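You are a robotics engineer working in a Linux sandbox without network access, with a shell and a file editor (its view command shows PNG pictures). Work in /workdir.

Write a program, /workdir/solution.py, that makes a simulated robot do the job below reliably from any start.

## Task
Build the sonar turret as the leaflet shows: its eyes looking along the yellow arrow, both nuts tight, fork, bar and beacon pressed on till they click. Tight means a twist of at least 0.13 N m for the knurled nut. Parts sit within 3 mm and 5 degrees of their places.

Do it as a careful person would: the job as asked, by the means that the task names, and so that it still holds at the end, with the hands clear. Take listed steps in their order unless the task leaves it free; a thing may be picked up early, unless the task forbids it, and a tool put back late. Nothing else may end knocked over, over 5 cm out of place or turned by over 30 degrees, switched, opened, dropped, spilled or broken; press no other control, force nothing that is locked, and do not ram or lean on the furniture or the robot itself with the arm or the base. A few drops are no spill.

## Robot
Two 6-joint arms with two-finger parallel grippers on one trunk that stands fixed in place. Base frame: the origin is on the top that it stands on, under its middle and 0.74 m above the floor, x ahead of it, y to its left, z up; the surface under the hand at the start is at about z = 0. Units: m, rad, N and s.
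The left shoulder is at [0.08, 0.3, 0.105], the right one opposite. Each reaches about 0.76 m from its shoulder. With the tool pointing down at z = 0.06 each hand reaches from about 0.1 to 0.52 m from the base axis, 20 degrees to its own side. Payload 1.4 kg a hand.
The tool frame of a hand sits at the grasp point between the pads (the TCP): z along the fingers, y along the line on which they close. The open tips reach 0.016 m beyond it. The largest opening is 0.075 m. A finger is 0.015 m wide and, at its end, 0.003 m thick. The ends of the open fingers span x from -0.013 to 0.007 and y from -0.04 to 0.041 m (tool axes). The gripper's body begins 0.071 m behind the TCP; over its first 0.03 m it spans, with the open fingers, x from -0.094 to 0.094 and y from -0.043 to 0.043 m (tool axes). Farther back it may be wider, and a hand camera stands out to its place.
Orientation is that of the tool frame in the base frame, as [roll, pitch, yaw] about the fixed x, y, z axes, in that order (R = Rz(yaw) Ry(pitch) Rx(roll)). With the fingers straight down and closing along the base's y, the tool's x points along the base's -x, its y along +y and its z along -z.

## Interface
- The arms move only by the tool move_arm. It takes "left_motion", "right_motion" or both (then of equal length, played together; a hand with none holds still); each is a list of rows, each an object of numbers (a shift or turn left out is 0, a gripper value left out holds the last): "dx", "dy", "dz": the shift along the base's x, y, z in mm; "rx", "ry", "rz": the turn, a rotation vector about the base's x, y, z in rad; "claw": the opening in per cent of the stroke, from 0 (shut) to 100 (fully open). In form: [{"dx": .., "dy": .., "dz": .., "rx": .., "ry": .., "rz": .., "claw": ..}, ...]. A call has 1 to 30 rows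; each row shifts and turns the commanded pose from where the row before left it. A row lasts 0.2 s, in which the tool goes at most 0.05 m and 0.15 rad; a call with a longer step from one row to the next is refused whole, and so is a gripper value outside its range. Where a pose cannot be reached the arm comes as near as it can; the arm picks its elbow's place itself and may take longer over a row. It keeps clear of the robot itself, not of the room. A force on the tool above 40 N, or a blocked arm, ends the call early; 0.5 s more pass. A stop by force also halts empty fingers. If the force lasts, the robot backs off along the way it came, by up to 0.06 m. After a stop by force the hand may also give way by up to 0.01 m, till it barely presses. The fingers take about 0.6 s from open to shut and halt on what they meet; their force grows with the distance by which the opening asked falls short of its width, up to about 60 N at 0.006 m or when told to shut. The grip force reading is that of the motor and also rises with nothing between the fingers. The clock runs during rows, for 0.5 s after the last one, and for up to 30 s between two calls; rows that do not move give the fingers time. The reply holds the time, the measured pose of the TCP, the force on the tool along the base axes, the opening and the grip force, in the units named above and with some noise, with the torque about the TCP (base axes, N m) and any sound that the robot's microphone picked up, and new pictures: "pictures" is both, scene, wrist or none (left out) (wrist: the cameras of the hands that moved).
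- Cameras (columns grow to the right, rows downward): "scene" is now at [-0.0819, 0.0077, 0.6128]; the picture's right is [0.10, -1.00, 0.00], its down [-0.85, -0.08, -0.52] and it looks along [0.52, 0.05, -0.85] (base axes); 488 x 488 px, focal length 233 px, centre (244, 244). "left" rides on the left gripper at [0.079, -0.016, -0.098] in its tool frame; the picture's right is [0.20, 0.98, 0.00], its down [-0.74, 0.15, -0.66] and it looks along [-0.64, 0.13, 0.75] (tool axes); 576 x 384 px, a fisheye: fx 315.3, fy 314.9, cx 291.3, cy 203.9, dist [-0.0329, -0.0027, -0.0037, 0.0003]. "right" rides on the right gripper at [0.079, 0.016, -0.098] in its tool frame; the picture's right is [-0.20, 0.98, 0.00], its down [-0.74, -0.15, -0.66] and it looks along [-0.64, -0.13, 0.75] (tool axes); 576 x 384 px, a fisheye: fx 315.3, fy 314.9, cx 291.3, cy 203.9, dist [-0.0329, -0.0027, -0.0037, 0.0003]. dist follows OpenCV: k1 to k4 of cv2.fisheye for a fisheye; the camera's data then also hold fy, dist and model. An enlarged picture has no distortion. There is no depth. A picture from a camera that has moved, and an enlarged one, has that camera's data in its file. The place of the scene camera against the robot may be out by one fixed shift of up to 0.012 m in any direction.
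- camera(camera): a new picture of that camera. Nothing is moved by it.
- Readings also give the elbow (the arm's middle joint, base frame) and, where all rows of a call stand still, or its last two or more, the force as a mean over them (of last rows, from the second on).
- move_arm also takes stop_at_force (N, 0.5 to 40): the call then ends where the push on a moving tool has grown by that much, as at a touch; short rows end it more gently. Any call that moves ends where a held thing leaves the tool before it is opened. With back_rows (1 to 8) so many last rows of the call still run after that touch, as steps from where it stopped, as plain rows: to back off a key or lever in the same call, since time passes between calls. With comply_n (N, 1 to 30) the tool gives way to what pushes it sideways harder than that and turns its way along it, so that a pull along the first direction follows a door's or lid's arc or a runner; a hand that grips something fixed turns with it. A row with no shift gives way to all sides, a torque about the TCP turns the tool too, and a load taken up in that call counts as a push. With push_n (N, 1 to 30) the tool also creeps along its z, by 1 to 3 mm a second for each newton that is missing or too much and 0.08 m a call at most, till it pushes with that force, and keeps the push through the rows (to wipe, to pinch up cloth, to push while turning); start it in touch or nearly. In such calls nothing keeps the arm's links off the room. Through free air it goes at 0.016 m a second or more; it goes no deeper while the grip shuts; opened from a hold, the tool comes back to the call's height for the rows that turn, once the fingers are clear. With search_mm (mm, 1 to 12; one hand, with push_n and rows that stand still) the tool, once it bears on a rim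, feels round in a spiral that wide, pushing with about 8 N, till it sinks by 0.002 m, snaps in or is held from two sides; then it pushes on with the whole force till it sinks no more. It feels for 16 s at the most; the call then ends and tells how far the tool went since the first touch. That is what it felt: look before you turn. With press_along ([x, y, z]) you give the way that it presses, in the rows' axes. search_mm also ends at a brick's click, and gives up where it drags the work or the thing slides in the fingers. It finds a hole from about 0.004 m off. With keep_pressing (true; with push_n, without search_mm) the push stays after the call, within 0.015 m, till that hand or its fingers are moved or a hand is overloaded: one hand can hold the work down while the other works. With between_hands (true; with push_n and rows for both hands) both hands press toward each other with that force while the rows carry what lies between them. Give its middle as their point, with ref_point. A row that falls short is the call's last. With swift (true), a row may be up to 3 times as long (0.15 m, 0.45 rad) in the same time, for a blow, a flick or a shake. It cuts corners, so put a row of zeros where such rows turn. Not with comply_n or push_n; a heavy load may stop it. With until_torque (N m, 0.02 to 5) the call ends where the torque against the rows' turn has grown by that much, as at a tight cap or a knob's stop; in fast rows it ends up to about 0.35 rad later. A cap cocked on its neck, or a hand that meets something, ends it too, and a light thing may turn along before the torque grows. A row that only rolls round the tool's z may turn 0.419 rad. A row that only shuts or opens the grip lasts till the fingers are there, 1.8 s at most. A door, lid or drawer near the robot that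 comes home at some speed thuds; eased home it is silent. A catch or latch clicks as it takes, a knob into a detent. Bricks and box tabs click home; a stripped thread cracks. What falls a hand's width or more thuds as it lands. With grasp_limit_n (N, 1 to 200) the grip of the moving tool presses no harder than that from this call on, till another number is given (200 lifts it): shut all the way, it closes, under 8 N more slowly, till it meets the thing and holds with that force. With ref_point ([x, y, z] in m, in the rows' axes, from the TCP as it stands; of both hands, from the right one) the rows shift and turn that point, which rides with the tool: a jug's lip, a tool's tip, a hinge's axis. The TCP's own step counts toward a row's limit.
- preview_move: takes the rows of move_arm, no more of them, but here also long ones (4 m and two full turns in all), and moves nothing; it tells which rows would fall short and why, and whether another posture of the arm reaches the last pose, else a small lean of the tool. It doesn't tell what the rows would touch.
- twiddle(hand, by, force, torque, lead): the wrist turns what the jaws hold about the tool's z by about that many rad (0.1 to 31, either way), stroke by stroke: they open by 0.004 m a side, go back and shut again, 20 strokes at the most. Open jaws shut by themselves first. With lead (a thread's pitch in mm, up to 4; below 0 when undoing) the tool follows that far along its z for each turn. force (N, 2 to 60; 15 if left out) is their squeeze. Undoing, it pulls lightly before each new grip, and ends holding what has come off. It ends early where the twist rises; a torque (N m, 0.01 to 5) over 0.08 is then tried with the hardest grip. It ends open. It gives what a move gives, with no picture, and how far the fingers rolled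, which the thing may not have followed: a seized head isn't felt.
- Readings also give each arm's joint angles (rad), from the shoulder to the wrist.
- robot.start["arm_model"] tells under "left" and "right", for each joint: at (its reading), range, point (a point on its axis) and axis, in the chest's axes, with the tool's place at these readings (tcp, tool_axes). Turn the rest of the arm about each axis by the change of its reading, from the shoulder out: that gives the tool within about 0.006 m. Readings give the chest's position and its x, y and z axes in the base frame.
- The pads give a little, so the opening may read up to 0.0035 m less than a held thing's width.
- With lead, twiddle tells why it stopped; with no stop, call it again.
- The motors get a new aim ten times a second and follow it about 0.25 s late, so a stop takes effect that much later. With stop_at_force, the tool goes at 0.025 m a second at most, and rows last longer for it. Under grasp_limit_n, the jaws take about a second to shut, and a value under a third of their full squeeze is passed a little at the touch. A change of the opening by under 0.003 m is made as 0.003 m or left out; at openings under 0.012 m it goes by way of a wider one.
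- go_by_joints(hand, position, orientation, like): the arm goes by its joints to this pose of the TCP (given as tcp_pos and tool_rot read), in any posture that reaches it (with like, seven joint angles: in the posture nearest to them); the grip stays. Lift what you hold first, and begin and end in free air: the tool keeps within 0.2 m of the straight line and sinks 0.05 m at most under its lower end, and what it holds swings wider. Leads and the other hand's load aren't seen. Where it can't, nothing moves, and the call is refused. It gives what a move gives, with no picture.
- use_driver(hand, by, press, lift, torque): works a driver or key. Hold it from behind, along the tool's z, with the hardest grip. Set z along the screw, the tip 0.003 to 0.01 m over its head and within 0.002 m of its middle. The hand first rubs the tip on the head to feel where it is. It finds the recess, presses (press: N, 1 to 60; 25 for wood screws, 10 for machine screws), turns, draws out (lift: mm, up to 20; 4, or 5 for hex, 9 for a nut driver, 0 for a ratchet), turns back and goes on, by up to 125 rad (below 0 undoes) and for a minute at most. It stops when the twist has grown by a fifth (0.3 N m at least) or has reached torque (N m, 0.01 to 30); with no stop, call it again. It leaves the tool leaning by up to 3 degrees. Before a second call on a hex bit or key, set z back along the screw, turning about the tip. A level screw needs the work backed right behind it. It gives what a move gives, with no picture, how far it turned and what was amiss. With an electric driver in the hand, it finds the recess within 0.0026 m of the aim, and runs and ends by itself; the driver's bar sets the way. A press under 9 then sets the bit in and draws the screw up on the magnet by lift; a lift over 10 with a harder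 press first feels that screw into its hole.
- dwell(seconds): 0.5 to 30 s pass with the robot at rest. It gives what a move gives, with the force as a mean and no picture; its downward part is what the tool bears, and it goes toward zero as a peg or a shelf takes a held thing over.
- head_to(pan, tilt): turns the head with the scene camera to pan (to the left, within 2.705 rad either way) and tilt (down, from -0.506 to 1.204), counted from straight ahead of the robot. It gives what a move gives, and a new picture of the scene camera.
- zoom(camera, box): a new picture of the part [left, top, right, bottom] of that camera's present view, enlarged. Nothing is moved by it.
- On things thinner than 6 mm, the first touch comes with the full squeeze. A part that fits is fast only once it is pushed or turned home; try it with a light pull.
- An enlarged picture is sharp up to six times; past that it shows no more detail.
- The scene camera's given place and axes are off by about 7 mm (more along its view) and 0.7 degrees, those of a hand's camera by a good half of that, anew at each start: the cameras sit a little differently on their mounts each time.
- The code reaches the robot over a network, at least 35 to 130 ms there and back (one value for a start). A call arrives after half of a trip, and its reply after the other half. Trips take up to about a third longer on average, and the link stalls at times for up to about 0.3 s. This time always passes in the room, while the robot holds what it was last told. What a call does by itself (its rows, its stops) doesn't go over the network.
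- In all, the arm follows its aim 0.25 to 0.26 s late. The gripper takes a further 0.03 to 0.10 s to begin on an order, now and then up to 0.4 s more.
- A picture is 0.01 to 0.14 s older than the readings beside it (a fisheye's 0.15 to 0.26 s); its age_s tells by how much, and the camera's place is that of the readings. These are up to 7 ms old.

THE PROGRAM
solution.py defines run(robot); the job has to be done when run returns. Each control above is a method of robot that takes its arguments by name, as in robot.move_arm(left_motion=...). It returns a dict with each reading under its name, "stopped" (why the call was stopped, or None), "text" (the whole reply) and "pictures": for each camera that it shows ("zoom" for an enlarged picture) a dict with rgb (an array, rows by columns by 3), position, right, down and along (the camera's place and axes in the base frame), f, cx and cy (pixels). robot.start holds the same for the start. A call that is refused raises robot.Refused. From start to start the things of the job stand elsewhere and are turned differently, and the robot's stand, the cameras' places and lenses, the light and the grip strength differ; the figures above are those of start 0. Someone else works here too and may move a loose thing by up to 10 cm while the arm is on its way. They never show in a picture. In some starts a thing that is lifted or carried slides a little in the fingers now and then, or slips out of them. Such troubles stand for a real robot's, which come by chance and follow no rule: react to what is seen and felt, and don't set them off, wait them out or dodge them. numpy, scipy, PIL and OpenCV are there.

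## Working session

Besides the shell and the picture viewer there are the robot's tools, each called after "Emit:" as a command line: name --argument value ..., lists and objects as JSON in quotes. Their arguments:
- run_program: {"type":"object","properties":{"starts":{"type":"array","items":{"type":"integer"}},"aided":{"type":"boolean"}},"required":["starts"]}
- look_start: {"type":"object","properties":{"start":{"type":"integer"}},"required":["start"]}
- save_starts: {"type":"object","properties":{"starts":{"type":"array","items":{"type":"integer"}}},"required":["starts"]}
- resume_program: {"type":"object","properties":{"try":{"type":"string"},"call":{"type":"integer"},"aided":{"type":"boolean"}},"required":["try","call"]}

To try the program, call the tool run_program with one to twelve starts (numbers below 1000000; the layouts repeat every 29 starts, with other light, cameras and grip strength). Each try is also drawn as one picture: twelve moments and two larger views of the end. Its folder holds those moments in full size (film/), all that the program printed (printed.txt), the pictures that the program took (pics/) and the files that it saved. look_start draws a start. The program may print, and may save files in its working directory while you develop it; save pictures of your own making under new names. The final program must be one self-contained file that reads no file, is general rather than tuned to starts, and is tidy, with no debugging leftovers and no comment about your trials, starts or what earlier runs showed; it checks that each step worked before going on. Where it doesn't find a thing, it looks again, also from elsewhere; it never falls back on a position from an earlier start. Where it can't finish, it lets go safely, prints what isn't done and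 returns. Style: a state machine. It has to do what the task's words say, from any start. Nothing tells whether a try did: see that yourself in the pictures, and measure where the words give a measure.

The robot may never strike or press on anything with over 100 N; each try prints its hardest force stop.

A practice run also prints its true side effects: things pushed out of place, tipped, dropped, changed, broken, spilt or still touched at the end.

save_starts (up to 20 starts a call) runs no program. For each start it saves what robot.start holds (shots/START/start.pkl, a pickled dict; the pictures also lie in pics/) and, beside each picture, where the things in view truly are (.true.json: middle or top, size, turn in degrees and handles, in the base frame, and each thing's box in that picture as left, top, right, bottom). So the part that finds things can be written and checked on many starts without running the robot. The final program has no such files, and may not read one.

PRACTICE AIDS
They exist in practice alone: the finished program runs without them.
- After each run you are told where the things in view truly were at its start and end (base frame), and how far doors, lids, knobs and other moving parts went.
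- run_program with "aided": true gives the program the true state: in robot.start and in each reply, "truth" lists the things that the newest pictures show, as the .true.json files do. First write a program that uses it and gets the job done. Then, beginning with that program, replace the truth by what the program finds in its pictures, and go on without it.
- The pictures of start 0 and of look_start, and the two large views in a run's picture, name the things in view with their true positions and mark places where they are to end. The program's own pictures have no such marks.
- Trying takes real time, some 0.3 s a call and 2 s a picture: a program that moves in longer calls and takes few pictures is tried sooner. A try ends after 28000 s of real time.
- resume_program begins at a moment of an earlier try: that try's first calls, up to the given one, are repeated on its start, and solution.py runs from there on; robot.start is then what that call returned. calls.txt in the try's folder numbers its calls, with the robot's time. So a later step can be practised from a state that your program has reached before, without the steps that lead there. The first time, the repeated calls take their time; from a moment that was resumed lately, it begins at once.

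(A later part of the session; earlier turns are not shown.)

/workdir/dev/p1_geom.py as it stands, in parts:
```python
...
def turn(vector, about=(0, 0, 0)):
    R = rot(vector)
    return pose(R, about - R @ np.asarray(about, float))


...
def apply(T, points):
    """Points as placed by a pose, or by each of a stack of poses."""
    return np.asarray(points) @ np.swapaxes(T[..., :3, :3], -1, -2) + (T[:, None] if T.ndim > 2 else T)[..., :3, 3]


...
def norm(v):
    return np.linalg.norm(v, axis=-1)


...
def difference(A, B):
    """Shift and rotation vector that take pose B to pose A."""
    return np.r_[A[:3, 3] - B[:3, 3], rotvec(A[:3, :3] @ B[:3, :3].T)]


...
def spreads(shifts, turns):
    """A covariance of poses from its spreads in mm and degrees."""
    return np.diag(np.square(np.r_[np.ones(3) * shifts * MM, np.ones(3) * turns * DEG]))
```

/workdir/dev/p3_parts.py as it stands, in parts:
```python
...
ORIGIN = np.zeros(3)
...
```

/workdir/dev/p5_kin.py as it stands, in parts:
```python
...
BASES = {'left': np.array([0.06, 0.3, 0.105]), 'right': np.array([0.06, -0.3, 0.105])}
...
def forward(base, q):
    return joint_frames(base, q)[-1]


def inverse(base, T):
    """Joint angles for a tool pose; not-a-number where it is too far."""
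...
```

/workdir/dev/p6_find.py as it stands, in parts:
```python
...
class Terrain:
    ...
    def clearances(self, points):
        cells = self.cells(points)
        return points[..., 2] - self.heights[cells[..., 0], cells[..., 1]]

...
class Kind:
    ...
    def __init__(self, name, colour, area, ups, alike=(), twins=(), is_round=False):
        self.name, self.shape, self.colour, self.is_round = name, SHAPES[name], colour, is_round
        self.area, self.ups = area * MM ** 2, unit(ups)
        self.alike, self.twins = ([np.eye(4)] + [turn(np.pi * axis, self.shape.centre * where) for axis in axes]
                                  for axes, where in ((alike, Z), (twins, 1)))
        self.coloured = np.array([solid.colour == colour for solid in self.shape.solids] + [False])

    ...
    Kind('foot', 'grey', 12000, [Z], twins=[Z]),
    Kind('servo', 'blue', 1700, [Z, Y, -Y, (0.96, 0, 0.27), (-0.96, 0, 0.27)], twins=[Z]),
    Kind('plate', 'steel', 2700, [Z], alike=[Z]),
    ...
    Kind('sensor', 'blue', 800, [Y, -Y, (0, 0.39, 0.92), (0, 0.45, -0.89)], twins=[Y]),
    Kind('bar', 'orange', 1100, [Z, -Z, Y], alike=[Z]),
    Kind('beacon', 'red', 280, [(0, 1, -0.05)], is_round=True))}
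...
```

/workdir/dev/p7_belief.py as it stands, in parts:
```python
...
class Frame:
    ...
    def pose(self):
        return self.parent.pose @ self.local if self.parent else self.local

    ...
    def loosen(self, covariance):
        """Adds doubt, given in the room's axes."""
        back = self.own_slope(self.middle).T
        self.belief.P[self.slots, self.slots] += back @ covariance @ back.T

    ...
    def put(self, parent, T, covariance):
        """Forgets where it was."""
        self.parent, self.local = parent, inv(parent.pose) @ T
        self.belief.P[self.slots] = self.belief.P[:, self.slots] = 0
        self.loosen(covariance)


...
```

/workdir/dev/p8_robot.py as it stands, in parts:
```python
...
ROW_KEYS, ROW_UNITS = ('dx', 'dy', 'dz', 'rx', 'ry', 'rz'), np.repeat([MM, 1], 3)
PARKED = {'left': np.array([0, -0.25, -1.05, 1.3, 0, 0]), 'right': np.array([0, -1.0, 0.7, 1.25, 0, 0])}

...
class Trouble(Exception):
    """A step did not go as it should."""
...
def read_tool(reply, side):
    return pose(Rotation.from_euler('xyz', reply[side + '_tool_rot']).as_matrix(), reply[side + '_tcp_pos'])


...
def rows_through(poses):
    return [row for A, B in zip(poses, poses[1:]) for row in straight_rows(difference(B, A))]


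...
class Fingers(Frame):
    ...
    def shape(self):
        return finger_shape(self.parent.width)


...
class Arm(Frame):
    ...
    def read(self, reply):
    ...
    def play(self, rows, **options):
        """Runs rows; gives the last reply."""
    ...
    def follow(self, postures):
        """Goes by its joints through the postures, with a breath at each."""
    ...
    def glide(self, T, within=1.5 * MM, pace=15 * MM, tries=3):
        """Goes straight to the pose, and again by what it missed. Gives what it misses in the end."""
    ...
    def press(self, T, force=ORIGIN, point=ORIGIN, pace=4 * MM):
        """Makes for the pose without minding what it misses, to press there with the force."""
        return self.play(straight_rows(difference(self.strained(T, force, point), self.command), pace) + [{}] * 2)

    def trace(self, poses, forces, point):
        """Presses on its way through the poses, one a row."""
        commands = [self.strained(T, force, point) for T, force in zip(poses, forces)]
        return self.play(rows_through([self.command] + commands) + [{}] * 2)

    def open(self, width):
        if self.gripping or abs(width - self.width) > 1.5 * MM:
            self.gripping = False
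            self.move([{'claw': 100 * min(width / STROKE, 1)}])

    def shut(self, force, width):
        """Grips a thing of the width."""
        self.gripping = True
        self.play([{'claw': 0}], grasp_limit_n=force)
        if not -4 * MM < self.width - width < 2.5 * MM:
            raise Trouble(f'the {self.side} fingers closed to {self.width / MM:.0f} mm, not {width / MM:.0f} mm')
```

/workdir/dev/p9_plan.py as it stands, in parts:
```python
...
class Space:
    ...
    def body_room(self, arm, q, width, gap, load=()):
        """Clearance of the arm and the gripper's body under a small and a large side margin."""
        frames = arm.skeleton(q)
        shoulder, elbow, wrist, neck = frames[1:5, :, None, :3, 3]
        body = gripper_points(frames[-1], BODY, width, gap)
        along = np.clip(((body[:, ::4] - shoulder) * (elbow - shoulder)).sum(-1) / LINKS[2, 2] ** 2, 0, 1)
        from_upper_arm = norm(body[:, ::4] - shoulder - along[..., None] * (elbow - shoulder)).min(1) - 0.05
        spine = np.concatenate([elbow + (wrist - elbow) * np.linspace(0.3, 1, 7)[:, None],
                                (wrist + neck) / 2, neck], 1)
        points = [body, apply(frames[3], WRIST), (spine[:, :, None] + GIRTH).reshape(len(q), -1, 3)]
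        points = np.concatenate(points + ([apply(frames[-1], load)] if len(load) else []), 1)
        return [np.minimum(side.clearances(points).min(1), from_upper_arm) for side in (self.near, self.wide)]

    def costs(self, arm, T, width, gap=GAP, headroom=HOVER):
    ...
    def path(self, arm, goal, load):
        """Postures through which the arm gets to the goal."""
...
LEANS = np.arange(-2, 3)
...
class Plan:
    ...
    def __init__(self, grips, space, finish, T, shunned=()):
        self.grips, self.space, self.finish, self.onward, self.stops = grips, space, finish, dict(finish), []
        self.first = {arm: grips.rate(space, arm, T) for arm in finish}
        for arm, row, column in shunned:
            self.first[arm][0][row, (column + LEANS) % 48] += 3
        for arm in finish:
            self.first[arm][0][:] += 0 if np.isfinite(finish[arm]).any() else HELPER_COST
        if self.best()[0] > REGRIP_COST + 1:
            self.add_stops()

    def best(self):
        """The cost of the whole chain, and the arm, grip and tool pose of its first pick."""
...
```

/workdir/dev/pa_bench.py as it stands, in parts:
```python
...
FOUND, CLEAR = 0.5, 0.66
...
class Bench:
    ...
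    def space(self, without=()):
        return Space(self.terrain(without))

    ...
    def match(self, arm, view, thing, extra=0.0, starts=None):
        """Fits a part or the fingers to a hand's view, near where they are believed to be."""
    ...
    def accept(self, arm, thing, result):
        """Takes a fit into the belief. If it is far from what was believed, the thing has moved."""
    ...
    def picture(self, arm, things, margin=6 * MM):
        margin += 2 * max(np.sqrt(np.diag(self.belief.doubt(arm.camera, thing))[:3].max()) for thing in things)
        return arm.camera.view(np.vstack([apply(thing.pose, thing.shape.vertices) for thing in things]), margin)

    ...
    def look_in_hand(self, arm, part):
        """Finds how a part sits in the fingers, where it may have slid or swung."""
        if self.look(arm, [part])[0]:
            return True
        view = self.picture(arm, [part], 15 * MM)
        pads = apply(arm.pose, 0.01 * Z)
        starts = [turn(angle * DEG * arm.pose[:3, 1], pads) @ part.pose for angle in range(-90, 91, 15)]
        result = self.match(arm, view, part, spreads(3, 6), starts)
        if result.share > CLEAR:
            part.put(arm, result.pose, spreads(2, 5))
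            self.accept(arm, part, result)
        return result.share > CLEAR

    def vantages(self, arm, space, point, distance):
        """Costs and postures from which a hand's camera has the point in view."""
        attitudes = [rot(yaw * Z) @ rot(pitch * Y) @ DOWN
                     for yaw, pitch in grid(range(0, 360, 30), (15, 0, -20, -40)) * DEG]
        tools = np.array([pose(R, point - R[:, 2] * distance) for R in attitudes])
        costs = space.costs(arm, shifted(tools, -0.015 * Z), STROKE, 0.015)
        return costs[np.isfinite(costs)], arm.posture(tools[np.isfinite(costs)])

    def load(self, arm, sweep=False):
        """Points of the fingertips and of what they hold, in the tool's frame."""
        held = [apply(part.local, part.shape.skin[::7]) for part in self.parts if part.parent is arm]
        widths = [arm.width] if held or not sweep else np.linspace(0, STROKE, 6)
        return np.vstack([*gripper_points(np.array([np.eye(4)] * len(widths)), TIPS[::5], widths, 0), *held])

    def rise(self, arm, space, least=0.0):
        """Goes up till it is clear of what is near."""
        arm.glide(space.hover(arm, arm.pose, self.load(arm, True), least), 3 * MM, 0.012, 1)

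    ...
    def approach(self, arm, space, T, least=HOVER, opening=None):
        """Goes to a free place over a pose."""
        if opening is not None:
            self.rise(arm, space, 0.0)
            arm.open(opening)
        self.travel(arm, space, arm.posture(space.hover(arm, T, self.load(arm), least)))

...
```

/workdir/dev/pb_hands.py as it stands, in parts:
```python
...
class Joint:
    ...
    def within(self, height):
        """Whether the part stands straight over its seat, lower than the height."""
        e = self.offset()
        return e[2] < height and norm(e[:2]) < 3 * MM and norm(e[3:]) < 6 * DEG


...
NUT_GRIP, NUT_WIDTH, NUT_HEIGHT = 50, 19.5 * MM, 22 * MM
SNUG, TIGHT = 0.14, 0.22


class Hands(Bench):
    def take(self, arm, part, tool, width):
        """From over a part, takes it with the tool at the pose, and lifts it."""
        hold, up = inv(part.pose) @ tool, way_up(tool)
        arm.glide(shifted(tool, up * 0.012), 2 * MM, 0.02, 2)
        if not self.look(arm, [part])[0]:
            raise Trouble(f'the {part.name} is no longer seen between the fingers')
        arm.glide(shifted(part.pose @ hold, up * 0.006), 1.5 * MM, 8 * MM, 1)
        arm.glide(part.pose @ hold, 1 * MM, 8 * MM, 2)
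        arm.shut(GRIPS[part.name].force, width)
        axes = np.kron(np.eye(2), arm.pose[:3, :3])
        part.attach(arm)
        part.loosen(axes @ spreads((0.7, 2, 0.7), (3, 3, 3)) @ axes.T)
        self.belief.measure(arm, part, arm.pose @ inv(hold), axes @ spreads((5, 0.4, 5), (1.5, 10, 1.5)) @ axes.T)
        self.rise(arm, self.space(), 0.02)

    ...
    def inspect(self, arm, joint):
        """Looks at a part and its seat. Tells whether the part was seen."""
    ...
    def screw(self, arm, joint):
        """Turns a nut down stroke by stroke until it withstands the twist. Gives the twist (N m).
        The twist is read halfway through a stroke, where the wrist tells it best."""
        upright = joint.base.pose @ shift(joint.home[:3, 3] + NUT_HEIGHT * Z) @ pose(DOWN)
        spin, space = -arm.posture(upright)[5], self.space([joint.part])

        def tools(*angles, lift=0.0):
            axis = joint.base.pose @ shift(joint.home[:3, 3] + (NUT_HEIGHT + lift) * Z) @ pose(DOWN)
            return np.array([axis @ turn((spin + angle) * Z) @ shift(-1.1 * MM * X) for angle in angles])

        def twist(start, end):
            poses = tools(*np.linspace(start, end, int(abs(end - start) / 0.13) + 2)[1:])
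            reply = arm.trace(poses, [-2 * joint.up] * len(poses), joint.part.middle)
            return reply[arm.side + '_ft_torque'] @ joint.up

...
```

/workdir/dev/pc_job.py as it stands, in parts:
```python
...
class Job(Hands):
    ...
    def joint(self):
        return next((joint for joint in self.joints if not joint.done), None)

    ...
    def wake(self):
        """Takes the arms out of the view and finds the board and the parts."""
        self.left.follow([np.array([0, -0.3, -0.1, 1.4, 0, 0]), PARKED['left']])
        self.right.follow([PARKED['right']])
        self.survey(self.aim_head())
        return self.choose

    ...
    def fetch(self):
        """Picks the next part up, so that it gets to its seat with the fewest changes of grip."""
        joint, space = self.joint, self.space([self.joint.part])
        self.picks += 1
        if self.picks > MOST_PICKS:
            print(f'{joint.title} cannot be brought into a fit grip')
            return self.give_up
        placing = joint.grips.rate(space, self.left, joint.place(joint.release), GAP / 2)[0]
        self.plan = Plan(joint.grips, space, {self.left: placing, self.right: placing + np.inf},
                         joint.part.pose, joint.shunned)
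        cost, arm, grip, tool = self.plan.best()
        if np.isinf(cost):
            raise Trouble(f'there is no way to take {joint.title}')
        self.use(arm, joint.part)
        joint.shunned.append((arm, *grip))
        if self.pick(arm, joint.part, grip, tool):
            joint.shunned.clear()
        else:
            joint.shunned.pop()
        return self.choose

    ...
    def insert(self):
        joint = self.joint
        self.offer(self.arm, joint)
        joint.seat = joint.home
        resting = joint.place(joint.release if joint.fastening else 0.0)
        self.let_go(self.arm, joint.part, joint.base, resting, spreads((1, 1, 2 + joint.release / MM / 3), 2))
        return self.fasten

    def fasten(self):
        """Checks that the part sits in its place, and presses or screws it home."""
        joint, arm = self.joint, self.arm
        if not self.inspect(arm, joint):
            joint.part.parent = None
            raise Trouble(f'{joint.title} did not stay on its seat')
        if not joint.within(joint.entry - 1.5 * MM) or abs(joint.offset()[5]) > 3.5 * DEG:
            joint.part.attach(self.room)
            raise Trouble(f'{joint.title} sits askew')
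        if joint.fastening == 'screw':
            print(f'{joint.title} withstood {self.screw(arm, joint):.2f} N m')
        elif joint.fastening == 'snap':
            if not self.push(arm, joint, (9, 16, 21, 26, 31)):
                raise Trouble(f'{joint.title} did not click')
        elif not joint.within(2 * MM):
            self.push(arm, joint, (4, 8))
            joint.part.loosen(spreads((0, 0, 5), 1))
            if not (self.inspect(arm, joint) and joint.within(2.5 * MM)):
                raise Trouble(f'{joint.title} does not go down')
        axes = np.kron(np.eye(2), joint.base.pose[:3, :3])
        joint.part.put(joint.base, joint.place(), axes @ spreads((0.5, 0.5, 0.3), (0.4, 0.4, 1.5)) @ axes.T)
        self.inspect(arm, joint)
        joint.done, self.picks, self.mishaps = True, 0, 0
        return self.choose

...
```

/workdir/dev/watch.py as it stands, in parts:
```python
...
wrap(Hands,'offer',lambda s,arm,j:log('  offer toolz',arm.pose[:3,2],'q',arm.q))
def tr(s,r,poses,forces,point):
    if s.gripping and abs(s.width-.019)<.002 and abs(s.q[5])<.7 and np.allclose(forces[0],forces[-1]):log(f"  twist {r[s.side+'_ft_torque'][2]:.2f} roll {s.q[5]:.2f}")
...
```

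View /workdir/pics/m.png

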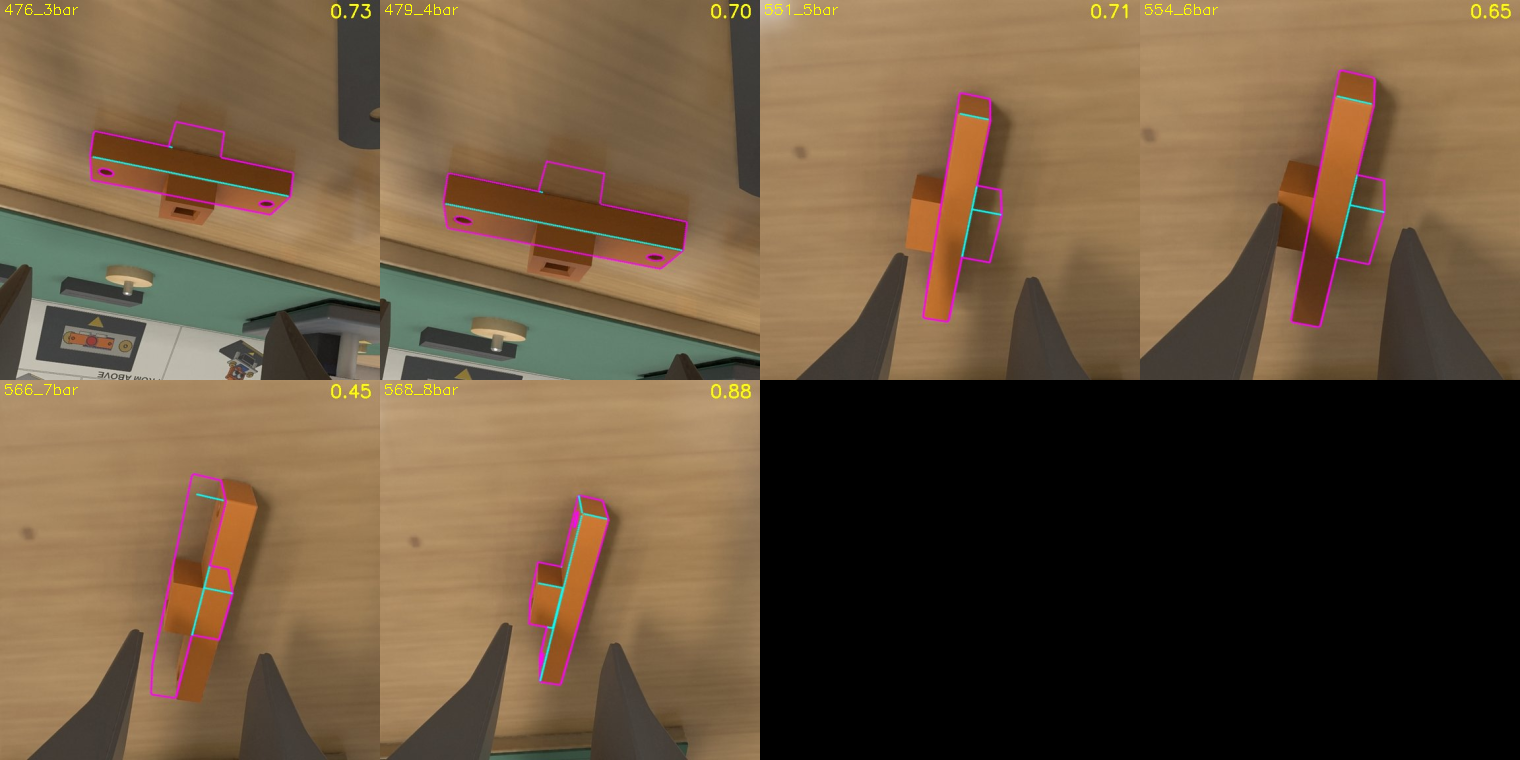

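```bash
cd /workdir; python - <<'E'
def sub(p,*pairs):
    s=open(p).read()
    for a,b in zip(pairs[::2],pairs[1::2]):
        assert s.count(a)==1,(p,a,s.count(a))
        s=s.replace(a,b)
    open(p,'w').write(s)
open('dev/ed.py','w').write('''def sub(p,*pairs):
    p='/workdir/dev/'+p;s=open(p).read()
    for a,b in zip(pairs[::2],pairs[1::2]):
        assert s.count(a)==1,(p,a,s.count(a))
        s=s.replace(a,b)
    open(p,'w').write(s)
def span(p,a,b,new):
    """replace from a up to (not including) b"""
    p='/workdir/dev/'+p;s=open(p).read()
    assert s.count(a)==1,(a,s.count(a))
    i=s.index(a);j=s.index(b,i) if b else len(s)
    open(p,'w').write(s[:i]+new+s[j:])
''')
E
cd dev; python - <<'E'
from ed import *
sub('p6_find.py','''        self.alike, self.twins = ([np.eye(4)] + [turn(np.pi * axis, self.shape.centre * where) for axis in axes]
                                  for axes, where in ((alike, Z), (twins, 1)))
''','''        bulk = max(self.shape.solids, key=lambda solid: solid.radius).centre
        self.alike = [np.eye(4)] + [turn(np.pi * axis) for axis in alike]
        self.twins = [np.eye(4)] + [turn(np.pi * axis, bulk) for axis in twins]
''',"(-0.96, 0, 0.27)], twins=[Z])","(-0.96, 0, 0.27)], twins=[X, Y, Z])",
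"[Z, -Z, Y], alike=[Z]),","[Z, -Z, Y], alike=[Z], twins=[X]),")
sub('p8_robot.py',"'right': np.array([0, -1.0, 0.7, 1.25, 0, 0])}","'right': np.array([0, -0.5, -0.9, 1.4, 0, 0])}",
"def trace(self, poses, forces, point):","def trace(self, poses, forces, point, **options):",
"return self.play(rows_through([self.command] + commands) + [{}] * 2)","return self.play(rows_through([self.command] + commands) + [{}] * 2, **options)")
sub('pc_job.py',"self.right.follow([PARKED['right']])","self.right.follow([np.array([0, -1.0, 0.5, 1.3, 0, 0]), PARKED['right']])",
'''        joint.shunned.append((arm, *grip))
''','''        joint.shunned.append((arm, tool))
''',
'''            print(f'{joint.title} withstood {self.screw(arm, joint):.2f} N m')
''','''            print(f'{joint.title} withstood {self.screw(arm, joint):.2f} N m')
            joint.part.loosen(spreads((0, 0, 2), 0))
            if not (self.inspect(arm, joint) and joint.within(1.5 * MM)):
                raise Trouble(f'{joint.title} is not down on the plate')
''')
sub('p9_plan.py','''        return [np.minimum(side.clearances(points).min(1), from_upper_arm) for side in (self.near, self.wide)]
''','''        from_other_arm = norm((points - apply(arm.parent.pose, arm.base * (1, -1, 1)))[..., :2]).min(1) - 0.075
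        return [np.min([side.clearances(points).min(1), from_upper_arm, from_other_arm], 0)
                for side in (self.near, self.wide)]
''','''        for arm, row, column in shunned:
            self.first[arm][0][row, (column + LEANS) % 48] += 3
''','''        for arm, failed in shunned:
            costs, tools = self.first[arm]
            costs += 3 * ((tools[..., :3, :3] * failed[:3, :3]).sum((-1, -2)) > 1 + 2 * np.cos(20 * DEG))
''')
sub('pb_hands.py','''        arm.glide(part.pose @ hold, 1 * MM, 8 * MM, 2)
''','''        if arm.glide(part.pose @ hold, 1 * MM, 8 * MM, 2) > 5 * MM:
            raise Trouble(f'the fingers do not get round the {part.name}')
''')
span('pb_hands.py','''        def twist(start, end):''',None,'''        def twist(start, end, **options):
            poses = tools(*np.linspace(start, end, int(abs(end - start) / 0.13) + 2)[1:])
            reply = arm.trace(poses, [-2 * joint.up] * len(poses), joint.part.middle, **options)
            return reply[arm.side + '_ft_torque'] @ joint.up

        def runs_free():
            try:
                if twist(first, 0.0, until_torque=TIGHT) > SNUG:
                    return False
                twist(0.0, last, until_torque=TIGHT)
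            except Trouble:
                return False
            return True

        angles = np.arange(-18, 19) / 10
        blocked = angles[np.isinf(space.costs(arm, tools(*angles, lift=4 * MM), NUT_WIDTH, 4 * MM, 0.015))]
        first = max(blocked[blocked <= 0], default=-1.9) + 0.1
        last = min(blocked[blocked >= 0], default=1.9) - 0.1
        if first > PROOF[0] or last < PROOF[-1]:
            raise Trouble(f'there is no room to turn {joint.title}')
        self.approach(arm, self.space(), tools(first)[0], 0.015, NUT_WIDTH + 9 * MM)
        snug = False
        for _ in range(int(80 / (last - first))):
            if not self.inspect(arm, joint):
                raise Trouble(f'{joint.title} is not seen on its stud')
            arm.glide(tools(PROOF[0] if snug else first)[0], 1.2 * MM, 8 * MM, 2)
            arm.shut(NUT_GRIP, NUT_WIDTH)
            twists = [twist(start, end) for start, end in zip(PROOF, PROOF[1:])] if snug else [0.0]
            snug = not snug and not runs_free()
            arm.press(arm.pose)
            arm.open(NUT_WIDTH + 9 * MM)
            joint.part.loosen(spreads((0, 0, 0.7), 0))
            if max(twists) > TIGHT and np.median(twists) > SNUG:
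                self.rise(arm, self.space(), 0.02)
                return max(twists)
            now, start = -difference(arm.pose, tools(0)[0])[3:] @ joint.up, PROOF[0] if snug else first
            way_back = tools(*np.linspace(now, start, int(abs(now - start) / 0.14) + 2), lift=4 * MM)
            arm.trace(way_back, np.zeros((len(way_back), 3)), ORIGIN)
            arm.command = arm.read_pose
        raise Trouble(f'{joint.title} does not get tight')
''')
sub('pb_hands.py','''SNUG, TIGHT = 0.14, 0.22
''','''SNUG, TIGHT = 0.14, 0.22
PROOF = (-0.3, 0.0, 0.12, 0.24, 0.36, 0.48)
''','''        The twist is read halfway through a stroke, where the wrist tells it best."""''',
'''        Once it feels snug, a short stroke about the wrist's middle, where the twist reads best, proves it."""''')
span('pa_bench.py','''        view = self.picture(arm, [part], 15 * MM)
        pads''','''    def vantages''','''        view = self.picture(arm, [part], 15 * MM)
        for angles in (range(-90, 91, 15), range(-8, 9, 4)):
            starts = [turn(angle * DEG * arm.pose[:3, 1], apply(arm.pose, 0.01 * Z)) @ part.pose for angle in angles]
            result = self.match(arm, view, part, spreads(3, 6), starts)
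            if result.share > FOUND:
                part.put(arm, result.pose, spreads(2, 5))
        if result.share > CLEAR:
            self.accept(arm, part, result)
        return result.share > CLEAR

''')
sub('watch.py','def tr(s,r,poses,forces,point):','def tr(s,r,poses,forces,point,**k):')
E
cd ..; cat dev/p4_vision.py | sed -n 1,202p
```

```text
from p2_shape import *


# ---------------------------------------------------------------- pictures and edge fitting

BOARD_TINT = np.array([-0.37, -0.2], np.float32)


class View:
    """An enlarged (pinhole) picture with the pose of its camera."""

    def __init__(self, picture, T=None, bias=0.0):
        self.rgb = picture['rgb']
        self.f = picture['f']
        self.centre = np.array([picture['cx'], picture['cy']]) - 0.5
        self.T = camera_pose(picture) if T is None else T
        self.size = np.array(self.rgb.shape[1::-1])
        self.smooth = cv2.GaussianBlur(np.sqrt(self.rgb.astype(np.float32) + 4), (0, 0), 0.8)
        levels = np.log(self.smooth ** 2 + 4)
        tint = levels[..., ::2] - levels[..., 1:2]
        sample = tint[::4, ::4].reshape(-1, 2)
        board = (np.abs(sample - BOARD_TINT - (-0.05, 0)) < (0.22, 0.13)).all(1)
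        self.bias = np.median(sample[board], 0) - BOARD_TINT if board.mean() > 0.03 else bias
        self.tint = tint - self.bias

    def mask(self, colour):
        """Where the picture has a colour, by its red and blue against its green."""
        red, blue = self.tint[..., 0], self.tint[..., 1]
        if colour == 'blue':
            return (blue > 0.25) & (red < -0.15)
        if colour == 'red':
            return (red > 0.65) & (blue > -0.55)
        if colour in ('orange', 'brass'):
            reddish = red > np.where(self.rgb[..., 0] > 240, 0.3, 0.43)
            return reddish & (blue < -0.5) if colour == 'orange' else ~reddish & (blue < -0.62)
        if colour == 'green':
            return (red < -0.25) & (np.abs(blue + 0.2) < 0.1)
        return (np.abs(red) < 0.13) & (np.abs(blue - 0.02) < 0.16)

    def around(self, point, radius):
        """The part of the view that shows a ball in the room."""
        half = 1.3 * self.f * radius / apply(inv(self.T), point)[2]
        (left, top), (right, bottom) = np.clip(self.project(point) + [[-half], [half]], 0, self.size).astype(int)
        part = copy.copy(self)
        part.rgb, part.smooth, part.tint = (a[top:bottom, left:right] for a in (self.rgb, self.smooth, self.tint))
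        part.centre, part.size = self.centre - (left, top), np.array([right - left, bottom - top])
        return part

    def project(self, points):
        """Of points in the room."""
        return self.pixels(apply(inv(self.T), points))

    def on_level(self, pixels, z):
        """Where the pixels' rays meet the height z."""
        rays = self.rays(pixels) @ self.T[:3, :3].T
        return self.T[:3, 3] + rays * (z - self.T[2, 3]) / np.minimum(rays[..., 2:], -1e-3)

    def pixels(self, points):
        """Of points in the camera's frame."""
        return self.centre + self.f * points[..., :2] / np.maximum(points[..., 2:], 1e-3)

    def rays(self, pixels):
        flat = (np.asarray(pixels, float) - self.centre) / self.f
        return unit(np.concatenate([flat, np.ones_like(flat[..., :1])], -1))

    def shows(self, pixels, border=3):
        return ((pixels > border) & (pixels < self.size - 1 - border)).all(-1)


def camera_pose(picture):
    u, _, vt = np.linalg.svd(np.array([picture['right'], picture['down'], picture['along']]).T)
    return pose(u @ vt, picture['position'])


class Contour:
    """Samples of the edges that a shape at pose T (camera's frame) shows in a view."""

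    def __init__(self, view, shape, T, others=(), count=350):
        eye = inv(T)[:3, 3]
        segments, owners, printed = [], [], []
        for k, solid in enumerate(shape.solids):
            flat = view.pixels(apply(T, solid.vertices)).astype(np.float32)
            hull = solid.vertices[cv2.convexHull(flat, returnPoints=False)[:, 0]]
            creases = solid.edges[(np.einsum('nij,nj->ni', solid.edges[:, 2:],
                                             unit(eye - solid.edges[:, 0])) > 0.1).all(1)]
            segments += [np.stack([hull, np.roll(hull, -1, 0)], 1), creases[:, :2]]
            owners.append(np.full(len(hull) + len(creases), k))
            printed += [np.zeros(len(hull), bool), (creases[:, 2] == creases[:, 3]).all(1)]
        segments, owners, printed = np.vstack(segments), np.concatenate(owners), np.concatenate(printed)
        ends = view.pixels(apply(T, segments))
        lengths = np.minimum(norm(ends[:, 1] - ends[:, 0]), view.size.max()) + 1e-6
        marks = np.cumsum(lengths)
        stations = np.arange(0.5, marks[-1], max(2.0, marks[-1] / (2 * count)))
        i = np.searchsorted(marks, stations)
        part = ((marks[i] - stations) / lengths[i])[:, None]
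        points = segments[i, 1] + part * (segments[i, 0] - segments[i, 1])
        across = unit(ends[i, 1] - ends[i, 0])[:, ::-1] * (1, -1)
        seen = apply(T, points)
        pixels, distance = view.pixels(seen), norm(seen)
        step = across * (0.12 * MM * view.f / distance)[:, None]
        bodies = [(shape, T)] + list(others)
        depth, which, normals = (a.reshape(2, len(i), *a.shape[1:]) for a in
                                 cast(bodies, view.rays(np.vstack([pixels - step, pixels + step]))))
        colours = np.array([s.colour for body, _ in bodies for s in body.solids] + [''])[which]
        in_front = (which != owners[i]) & (depth < distance - 0.6 * MM)
        in_front |= (which == owners[i]) & printed[i] & (depth < distance - 1.5 * MM)
        leap = np.abs(np.minimum(depth[0], 9) - np.minimum(depth[1], 9)) > 2 * MM
        two_colours = colours[0] != colours[1]
        bend = (normals[0] * normals[1]).sum(1) < 0.9
        keep = view.shows(pixels) & ~in_front.any(0) & (printed[i] | leap | two_colours | bend)
        keep &= points[:, 2] > shape.floor
        self.points, self.pixels, self.across = points[keep], pixels[keep], across[keep]
        self.weights = np.where(two_colours | printed[i], 1.0, 0.35)[keep]


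def edge_profiles(view, pixels, across, reach):
    """Strength of the colour change along each sample's normal, for offsets -reach..reach."""
    offsets = np.arange(-reach - 1, reach + 2, dtype=np.float32)
    along = across[:, ::-1] * (1, -1)
    total = 0
    for side in (-1.5, 0, 1.5):
        at = ((pixels + side * along)[:, None] + offsets[:, None] * across[:, None]).astype(np.float32)
        total = total + cv2.remap(view.smooth, at, None, cv2.INTER_LINEAR, borderMode=cv2.BORDER_REPLICATE)
    return norm(total[:, 2:] - total[:, :-2]) / 6


def match_edges(view, contour, reach):
    """For each sample the offset to the likeliest edge within reach, and a trust from 0 to 1."""
    strength = edge_profiles(view, contour.pixels, contour.across, reach + 1)
    left, middle, right = strength[:, :-2], strength[:, 1:-1], strength[:, 2:]
    offsets = np.arange(-reach, reach + 1)
    merit = ((middle >= left) & (middle > right)) * np.sqrt(middle) * np.exp(-(offsets / reach) ** 2)
    rows, best = np.arange(len(merit)), merit.argmax(1)
    a, b, c = left[rows, best], middle[rows, best], right[rows, best]
    fine = np.clip(0.5 * (a - c) / np.minimum(a - 2 * b + c, -1e-6), -0.5, 0.5)
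    return offsets[best] + fine, np.clip((b - 0.08) / 0.25, 0, 1) * (merit[rows, best] > 0)


def pixel_jacobian(view, seen, across, about):
    """How far samples move along their normals as the body shifts, and turns about a point."""
    slope = view.f / seen[:, 2:] * np.c_[across, -(across * seen[:, :2]).sum(1) / seen[:, 2]]
    return np.c_[slope, np.cross(seen - about, slope)]


Fit = collections.namedtuple('Fit', 'pose share noise rest')


def fit(shape, T, view, others, reaches, doubt, prior=None):
    """Moves a shape until its edges lie on those of the view, drawn toward prior (else T) as far as
    the covariance doubt allows. Gives the pose, the share of its edges that were found, the
    covariance of what the edges tell, and the further step that they alone would take."""
    prior = (T if prior is None else prior) @ shift(shape.centre)
    firmness, back = np.linalg.inv(doubt), inv(view.T)
    others = [(s, back @ P) for s, P in others]
    for reach in reaches:
        contour = Contour(view, shape, back @ T, others)
        if len(contour.points) < 12:
            return Fit(T, 0.0, None, None)
        offsets, trust = match_edges(view, contour, reach)
        targets = contour.pixels + offsets[:, None] * contour.across
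        for spread in np.array([1, 0.5, 0.3, 0.25]) * reach + 0.2:
            middle, seen = apply(T, shape.centre), apply(back @ T, contour.points)
            error = ((targets - view.pixels(seen)) * contour.across).sum(1)
            J = pixel_jacobian(view, seen, contour.across, apply(back, middle)) @ np.kron(np.eye(2), back[:3, :3])
            w = contour.weights * trust / (1 + (error / spread) ** 2) ** 2 / (4 * spread ** 2)
            H, pull = J.T @ (J * w[:, None]) + np.diag([25.0] * 3 + [0.1] * 3), J.T @ (w * error)
            step = np.linalg.solve(H + firmness, pull + firmness @ difference(prior, T @ shift(shape.centre)))
            T = shift(step[:3]) @ turn(step[3:], middle) @ T
    share = np.average(np.minimum(2 * trust, 1) * np.exp(-(error / 1.5) ** 2), weights=contour.weights)
    return Fit(T, share, np.linalg.inv(H), np.linalg.solve(H, pull) - step)


def edge_maps(view, scale):
    """Blurred edge strength in a picture reduced by scale, for eight directions of the normal."""
    small = cv2.resize(view.smooth, None, fx=1 / scale, fy=1 / scale, interpolation=cv2.INTER_AREA)
    gx, gy = (cv2.Sobel(small, cv2.CV_32F, *order) / 8 for order in ((1, 0), (0, 1)))
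    maps = []
    for a in np.arange(8) * np.pi / 8:
        c, s = np.float32(np.cos(a)), np.float32(np.sin(a))
        strength = np.maximum(norm(c * gx + s * gy) - norm(c * gy - s * gx), 0)
        maps.append(cv2.GaussianBlur(strength / (strength + 0.4), (0, 0), 0.8))
    return np.array(maps)


def slide(view, shape, poses, others=(), reach=60, scale=3):
    """Shifts each pose across the view to where its edges agree best; gives (merit, pose), best first."""
    n = int(reach / scale)
    maps = np.pad(edge_maps(view, scale), ((0, 0), (n + 1, n + 1), (n + 1, n + 1)))
    windows = np.lib.stride_tricks.sliding_window_view(maps, (2 * n + 1, 2 * n + 1), (1, 2))
    back, results = inv(view.T), []
    for T in poses:
        contour = Contour(view, shape, back @ T, [(s, back @ P) for s, P in others], count=200)
        if len(contour.points) < 10:
            continue
        bins = np.round(np.arctan2(*contour.across.T[::-1]) * 8 / np.pi).astype(int) % 8
        u, v = np.round((contour.pixels.T + 0.5) / scale + 0.5).astype(int)
        merit = np.tensordot(contour.weights, windows[bins, v, u], 1) / contour.weights.sum()
        dv, du = np.unravel_index(merit.argmax(), merit.shape)
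        middle = apply(back @ T, contour.points.mean(0))
        moved = view.rays(view.pixels(middle) + scale * np.array([du - n, dv - n])) * norm(middle)
        results.append((merit.max(), shift(view.T[:3, :3] @ (moved - middle)) @ T))
    return sorted(results, key=lambda result: -result[0])
```

Emit:
run_program --starts '[1,2,3,5,6,7,9,10]'

```text
start 1: the program ran to its end; ended at 7 s after 2 calls; force stops 0; side effects: none; picture: runs/047_start1/film.png
truly, at the start (base frame, m): turret foot middle [0.309, 0.108, 0.041], turned -135.0 degrees; blue pan servo middle [0.467, 0.104, 0.034], turned -116.0 degrees; clamp plate middle [0.458, 0.186, 0.025], turned -135.0 degrees; sonar sensor middle [0.227, -0.108, 0.022], turned -130.0 degrees; knurled nut middle [0.261, 0.273, 0.006], turned 81.0 degrees; sensor fork middle [0.382, -0.022, 0.018], turned -139.0 degrees; top bar middle [0.246, 0.165, 0.019], turned -148.0 degrees; red beacon middle [0.288, -0.097, 0.02], turned -56.0 degrees; turret parts board middle [0.341, 0.077, 0.013], turned -135.0 degrees; leaflet middle [0.504, -0.087, 0.133], turned -135.0 degrees; teal club t-shirt middle [0.695, 0.439, 0.043], its own corners (two of the hem, then the upper outer ends) [[0.779, 0.532, 0.009], [0.692, 0.413, 0.002], [0.69, 0.582, 0.003], [0.797, 0.453, 0.001]], the middle of its top edge [0.583, 0.367, 0.011], 13% lying open
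truly, at the end (base frame, m): turret foot middle [0.309, 0.108, 0.041], turned -135.0 degrees; blue pan servo middle [0.467, 0.104, 0.034], turned -116.0 degrees; clamp plate middle [0.458, 0.186, 0.025], turned -135.0 degrees; sonar sensor middle [0.227, -0.108, 0.022], turned -130.0 degrees; knurled nut middle [0.261, 0.273, 0.006], turned 81.0 degrees; sensor fork middle [0.382, -0.022, 0.018], turned -139.0 degrees; top bar middle [0.246, 0.165, 0.019], turned -148.0 degrees; red beacon middle [0.288, -0.097, 0.02], turned -56.0 degrees
wake: the right arm fell short
Not done: the servo, the plate, the first nut, the second nut, the fork, the sensor, the bar, the beacon.

start 2: the program ran to its end; ended at 8 s after 2 calls; force stops 0; side effects: none; picture: runs/047_start2/film.png
truly, at the start (base frame, m): turret foot middle [0.185, 0.07, 0.036], turned 2.0 degrees; blue pan servo middle [0.354, 0.27, 0.01], turned 36.0 degrees; clamp plate middle [0.364, 0.13, 0.025], turned -93.0 degrees; sonar sensor middle [0.418, -0.27, 0.022], turned 3.0 degrees; knurled nut middle [0.412, 0.031, 0.017], turned -153.0 degrees; knurled nut middle [0.445, -0.188, 0.017], turned -5.0 degrees; sensor fork middle [0.264, -0.219, 0.018], turned 13.0 degrees; top bar middle [0.228, -0.158, 0.019], turned 102.0 degrees; red beacon middle [0.127, -0.085, 0.009], turned 63.0 degrees; teal club t-shirt middle [0.331, 0.452, 0.043], its own corners (two of the hem, then the upper outer ends) [[0.324, 0.577, 0.009], [0.347, 0.432, 0.002], [0.226, 0.549, 0.003], [0.394, 0.534, 0.001]], the middle of its top edge [0.303, 0.322, 0.011], 13% lying open; turret parts board middle [0.351, -0.029, 0.013], turned -93.0 degrees; leaflet middle [0.583, -0.04, 0.133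], turned -93.0 degrees
truly, at the end (base frame, m): turret foot middle [0.185, 0.07, 0.036], turned 2.0 degrees; blue pan servo middle [0.354, 0.27, 0.01], turned 36.0 degrees; clamp plate middle [0.364, 0.13, 0.025], turned -93.0 degrees; sonar sensor middle [0.418, -0.27, 0.022], turned 3.0 degrees; knurled nut middle [0.412, 0.031, 0.017], turned -153.0 degrees; sensor fork middle [0.264, -0.219, 0.018], turned 13.0 degrees; top bar middle [0.228, -0.158, 0.019], turned 102.0 degrees; red beacon middle [0.127, -0.085, 0.009], turned 63.0 degrees
wake: the right arm fell short
Not done: the servo, the plate, the first nut, the second nut, the fork, the sensor, the bar, the beacon.

start 3: the program ran to its end; ended at 8 s after 2 calls; force stops 0; side effects: none; picture: runs/047_start3/film.png
truly, at the start (base frame, m): turret foot middle [0.269, 0.24, 0.041], turned -86.0 degrees; blue pan servo middle [0.145, 0.125, 0.01], turned -90.0 degrees; clamp plate middle [0.307, 0.404, 0.025], turned -86.0 degrees; sonar sensor middle [0.168, 0.315, 0.017], turned -20.0 degrees; knurled nut middle [0.311, 0.52, 0.006], turned 109.0 degrees; knurled nut middle [0.349, 0.154, 0.017], turned 117.0 degrees; sensor fork middle [0.345, 0.075, 0.023], turned 154.0 degrees; top bar middle [0.367, 0.328, 0.019], turned 117.0 degrees; red beacon middle [0.285, 0.02, 0.02], turned 149.0 degrees; leaflet middle [0.544, 0.261, 0.133], turned -86.0 degrees; turret parts board middle [0.313, 0.244, 0.013], turned -86.0 degrees
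truly, at the end (base frame, m): turret foot middle [0.269, 0.24, 0.041], turned -86.0 degrees; blue pan servo middle [0.145, 0.125, 0.01], turned -90.0 degrees; clamp plate middle [0.307, 0.404, 0.025], turned -86.0 degrees; sonar sensor middle [0.168, 0.315, 0.017], turned -20.0 degrees; knurled nut middle [0.311, 0.52, 0.006], turned 109.0 degrees; knurled nut middle [0.349, 0.154, 0.017], turned 117.0 degrees; sensor fork middle [0.345, 0.075, 0.023], turned 154.0 degrees; top bar middle [0.367, 0.328, 0.019], turned 117.0 degrees; red beacon middle [0.285, 0.02, 0.02], turned 149.0 degrees
wake: the right arm fell short
Not done: the servo, the plate, the first nut, the second nut, the fork, the sensor, the bar, the beacon.

start 5: the program ran to its end; ended at 8 s after 2 calls; force stops 0; side effects: none; picture: runs/047_start5/film.png
truly, at the start (base frame, m): turret foot middle [0.225, 0.171, 0.036], turned -62.0 degrees; blue pan servo middle [0.335, -0.013, 0.034], turned 20.0 degrees; clamp plate middle [0.457, 0.186, 0.025], turned -135.0 degrees; sonar sensor middle [0.098, 0.049, 0.008], turned 44.0 degrees; knurled nut middle [0.32, 0.115, 0.017], turned -42.0 degrees; knurled nut middle [0.286, 0.249, 0.006], turned -167.0 degrees; sensor fork middle [0.165, -0.091, 0.02], turned -45.0 degrees; top bar middle [0.355, 0.195, 0.019], turned -138.0 degrees; red beacon middle [0.432, 0.093, 0.02], turned -74.0 degrees; turret parts board middle [0.341, 0.077, 0.013], turned -135.0 degrees; leaflet middle [0.504, -0.087, 0.133], turned -135.0 degrees; teal club t-shirt middle [0.695, 0.439, 0.043], its own corners (two of the hem, then the upper outer ends) [[0.779, 0.532, 0.009], [0.692, 0.413, 0.002], [0.69, 0.582, 0.003], [0.797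, 0.453, 0.001]], the middle of its top edge [0.583, 0.367, 0.011], 13% lying open
truly, at the end (base frame, m): turret foot middle [0.225, 0.171, 0.036], turned -62.0 degrees; blue pan servo middle [0.335, -0.013, 0.034], turned 20.0 degrees; clamp plate middle [0.457, 0.186, 0.025], turned -135.0 degrees; sonar sensor middle [0.098, 0.049, 0.008], turned 44.0 degrees; knurled nut middle [0.32, 0.115, 0.017], turned -42.0 degrees; knurled nut middle [0.286, 0.249, 0.006], turned -167.0 degrees; sensor fork middle [0.165, -0.091, 0.02], turned -45.0 degrees; top bar middle [0.355, 0.195, 0.019], turned -138.0 degrees; red beacon middle [0.432, 0.093, 0.02], turned -74.0 degrees
wake: the right arm fell short
Not done: the servo, the plate, the first nut, the second nut, the fork, the sensor, the bar, the beacon.

start 6: the program ran to its end; ended at 8 s after 2 calls; force stops 0; side effects: none; picture: runs/047_start6/film.png
truly, at the start (base frame, m): turret foot middle [0.185, 0.135, 0.036], turned 49.0 degrees; blue pan servo middle [0.565, 0.24, 0.023], turned 148.0 degrees; clamp plate middle [0.457, 0.186, 0.025], turned -135.0 degrees; sonar sensor middle [0.539, 0.149, 0.022], turned 138.0 degrees; knurled nut middle [0.585, 0.169, 0.017], turned -61.0 degrees; knurled nut middle [0.415, 0.301, 0.017], turned 6.0 degrees; sensor fork middle [0.27, 0.247, 0.007], turned 8.0 degrees; top bar middle [0.365, 0.18, 0.019], turned -106.0 degrees; red beacon middle [0.177, -0.124, 0.015], turned 51.0 degrees; turret parts board middle [0.341, 0.077, 0.013], turned -135.0 degrees; leaflet middle [0.504, -0.087, 0.133], turned -135.0 degrees; teal club t-shirt middle [0.695, 0.439, 0.043], its own corners (two of the hem, then the upper outer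 ends) [[0.779, 0.532, 0.009], [0.692, 0.413, 0.002], [0.69, 0.582, 0.003], [0.797, 0.453, 0.001]], the middle of its top edge [0.583, 0.367, 0.011], 13% lying open
truly, at the end (base frame, m): turret foot middle [0.185, 0.135, 0.036], turned 49.0 degrees; blue pan servo middle [0.565, 0.24, 0.023], turned 148.0 degrees; clamp plate middle [0.457, 0.186, 0.025], turned -135.0 degrees; sonar sensor middle [0.539, 0.149, 0.022], turned 138.0 degrees; knurled nut middle [0.415, 0.301, 0.017], turned 6.0 degrees; sensor fork middle [0.27, 0.247, 0.007], turned 8.0 degrees; top bar middle [0.365, 0.18, 0.019], turned -106.0 degrees; red beacon middle [0.177, -0.124, 0.015], turned 51.0 degrees
wake: the right arm fell short
Not done: the servo, the plate, the first nut, the second nut, the fork, the sensor, the bar, the beacon.

start 7: the program ran to its end; ended at 8 s after 2 calls; force stops 0; side effects: none; picture: runs/047_start7/film.png
truly, at the start (base frame, m): turret foot middle [0.327, 0.287, 0.041], turned 10.0 degrees; blue pan servo middle [0.257, 0.528, 0.01], turned 34.0 degrees; clamp plate middle [0.292, 0.405, 0.025], turned -90.0 degrees; sonar sensor middle [0.129, 0.264, 0.008], turned -12.0 degrees; knurled nut middle [0.337, 0.202, 0.017], turned 20.0 degrees; sensor fork middle [0.125, 0.196, 0.01], turned 74.0 degrees; top bar middle [0.393, 0.406, 0.019], turned -91.0 degrees; red beacon middle [0.111, 0.054, 0.009], turned 21.0 degrees; leaflet middle [0.518, 0.245, 0.133], turned -90.0 degrees; turret parts board middle [0.287, 0.245, 0.013], turned -90.0 degrees
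truly, at the end (base frame, m): turret foot middle [0.327, 0.287, 0.041], turned 10.0 degrees; blue pan servo middle [0.257, 0.528, 0.01], turned 34.0 degrees; clamp plate middle [0.292, 0.405, 0.025], turned -90.0 degrees; sonar sensor middle [0.129, 0.264, 0.008], turned -12.0 degrees; knurled nut middle [0.337, 0.202, 0.017], turned 20.0 degrees; sensor fork middle [0.125, 0.196, 0.01], turned 74.0 degrees; top bar middle [0.393, 0.406, 0.019], turned -91.0 degrees; red beacon middle [0.111, 0.054, 0.009], turned 21.0 degrees
wake: the right arm fell short
Not done: the servo, the plate, the first nut, the second nut, the fork, the sensor, the bar, the beacon.

start 9: the program ran to its end; ended at 7 s after 2 calls; force stops 0; side effects: none; picture: runs/047_start9/film.png
truly, at the start (base frame, m): turret foot middle [0.287, 0.188, 0.039], turned -10.0 degrees; blue pan servo middle [0.535, 0.282, 0.028], turned 75.0 degrees; clamp plate middle [0.458, 0.199, 0.025], turned -133.0 degrees; sonar sensor middle [0.212, -0.102, 0.022], turned 58.0 degrees; knurled nut middle [0.36, 0.291, 0.017], turned -160.0 degrees; knurled nut middle [0.475, 0.094, 0.017], turned -14.0 degrees; sensor fork middle [0.236, 0.076, 0.018], turned -99.0 degrees; top bar middle [0.249, -0.125, 0.019], turned 38.0 degrees; red beacon middle [0.132, 0.003, 0.02], turned -151.0 degrees; turret parts board middle [0.345, 0.086, 0.013], turned -133.0 degrees; leaflet middle [0.514, -0.072, 0.133], turned -133.0 degrees; teal club t-shirt middle [0.695, 0.439, 0.043], its own corners (two of the hem, then the upper outer ends) [[0.779, 0.532, 0.009], [0.692, 0.413, 0.002], [0.69, 0.582, 0.003], [0.797, 0.453, 0.001]], the middle of its top edge [0.583, 0.367, 0.011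], 13% lying open
truly, at the end (base frame, m): turret foot middle [0.287, 0.188, 0.039], turned -10.0 degrees; blue pan servo middle [0.535, 0.282, 0.028], turned 75.0 degrees; clamp plate middle [0.458, 0.199, 0.025], turned -133.0 degrees; sonar sensor middle [0.212, -0.102, 0.022], turned 58.0 degrees; knurled nut middle [0.36, 0.291, 0.017], turned -160.0 degrees; knurled nut middle [0.475, 0.094, 0.017], turned -14.0 degrees; sensor fork middle [0.236, 0.076, 0.018], turned -99.0 degrees; top bar middle [0.249, -0.125, 0.019], turned 38.0 degrees; red beacon middle [0.132, 0.003, 0.02], turned -151.0 degrees
wake: the right arm fell short
Not done: the servo, the plate, the first nut, the second nut, the fork, the sensor, the bar, the beacon.

start 10: the program ran to its end; ended at 8 s after 2 calls; force stops 0; side effects: none; picture: runs/047_start10/film.png
truly, at the start (base frame, m): turret foot middle [0.309, 0.108, 0.041], turned -135.0 degrees; blue pan servo middle [0.221, 0.134, 0.034], turned -92.0 degrees; clamp plate middle [0.458, 0.186, 0.025], turned -135.0 degrees; sonar sensor middle [0.288, 0.244, 0.008], turned 35.0 degrees; knurled nut middle [0.443, 0.037, 0.017], turned -35.0 degrees; knurled nut middle [0.56, 0.245, 0.006], turned 25.0 degrees; sensor fork middle [0.148, 0.052, 0.021], turned 16.0 degrees; top bar middle [0.241, -0.117, 0.019], turned 18.0 degrees; red beacon middle [0.362, -0.04, 0.02], turned -153.0 degrees; turret parts board middle [0.341, 0.077, 0.013], turned -135.0 degrees; leaflet middle [0.504, -0.087, 0.133], turned -135.0 degrees; teal club t-shirt middle [0.695, 0.439, 0.043], its own corners (two of the hem, then the upper outer ends) [[0.779, 0.532, 0.009], [0.692, 0.413, 0.002], [0.69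, 0.582, 0.003], [0.797, 0.453, 0.001]], the middle of its top edge [0.583, 0.367, 0.011], 13% lying open
truly, at the end (base frame, m): turret foot middle [0.309, 0.108, 0.041], turned -135.0 degrees; blue pan servo middle [0.221, 0.134, 0.034], turned -92.0 degrees; clamp plate middle [0.458, 0.186, 0.025], turned -135.0 degrees; sonar sensor middle [0.288, 0.244, 0.008], turned 35.0 degrees; knurled nut middle [0.443, 0.037, 0.017], turned -35.0 degrees; knurled nut middle [0.56, 0.245, 0.006], turned 25.0 degrees; sensor fork middle [0.148, 0.052, 0.021], turned 16.0 degrees; top bar middle [0.241, -0.117, 0.019], turned 18.0 degrees; red beacon middle [0.362, -0.04, 0.02], turned -153.0 degrees
wake: the right arm fell short
Not done: the servo, the plate, the first nut, the second nut, the fork, the sensor, the bar, the beacon.
```

```bash
cd /workdir; cat runs/047_start1/log.txt | cut -c1-400; python - <<'E'
import sys;sys.path.insert(0,'dev')
from p8_robot import *
import pickle
s=pickle.load(open('shots/1/start.pkl','rb'))
print(inverse(BASES['right'],read_tool(s,'right')),inverse(BASES['left'],read_tool(s,'left')))
for q in (PARKED['right'],PARKED['left'],np.array([0,-1,.5,1.3,0,0])):
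    T=forward(BASES['right'],q);print(T[:3,3],inverse(BASES['right'],T))
E
```

```text
[0] == wake the servo t=0 cpu=1
[2] PRINT wake: the right arm fell short
[2] PRINT Not done: the servo, the plate, the first nut, the second nut, the fork, the sensor, the bar, the beacon.
[2] END 7.3
[ 0.01004572 -0.3589552   0.35196143  1.07676911 -0.00287944  0.01547054] [-0.00682694  0.44831784 -0.24623641  1.38569217 -0.00369856 -0.00623343]
[ 0.17634662 -0.3         0.54431501] [ 3.14159265e+00 -7.31647490e-02 -7.46488975e-01 -2.32193893e+00
 -1.22464680e-16 -3.14159265e+00]
[ 0.26280908 -0.3         0.56891456] [ 0.   -0.25 -1.05  1.3   0.    0.  ]
[ 0.18001848 -0.3         0.21464652] [ 0.  -1.   0.5  1.3  0.   0. ]
```

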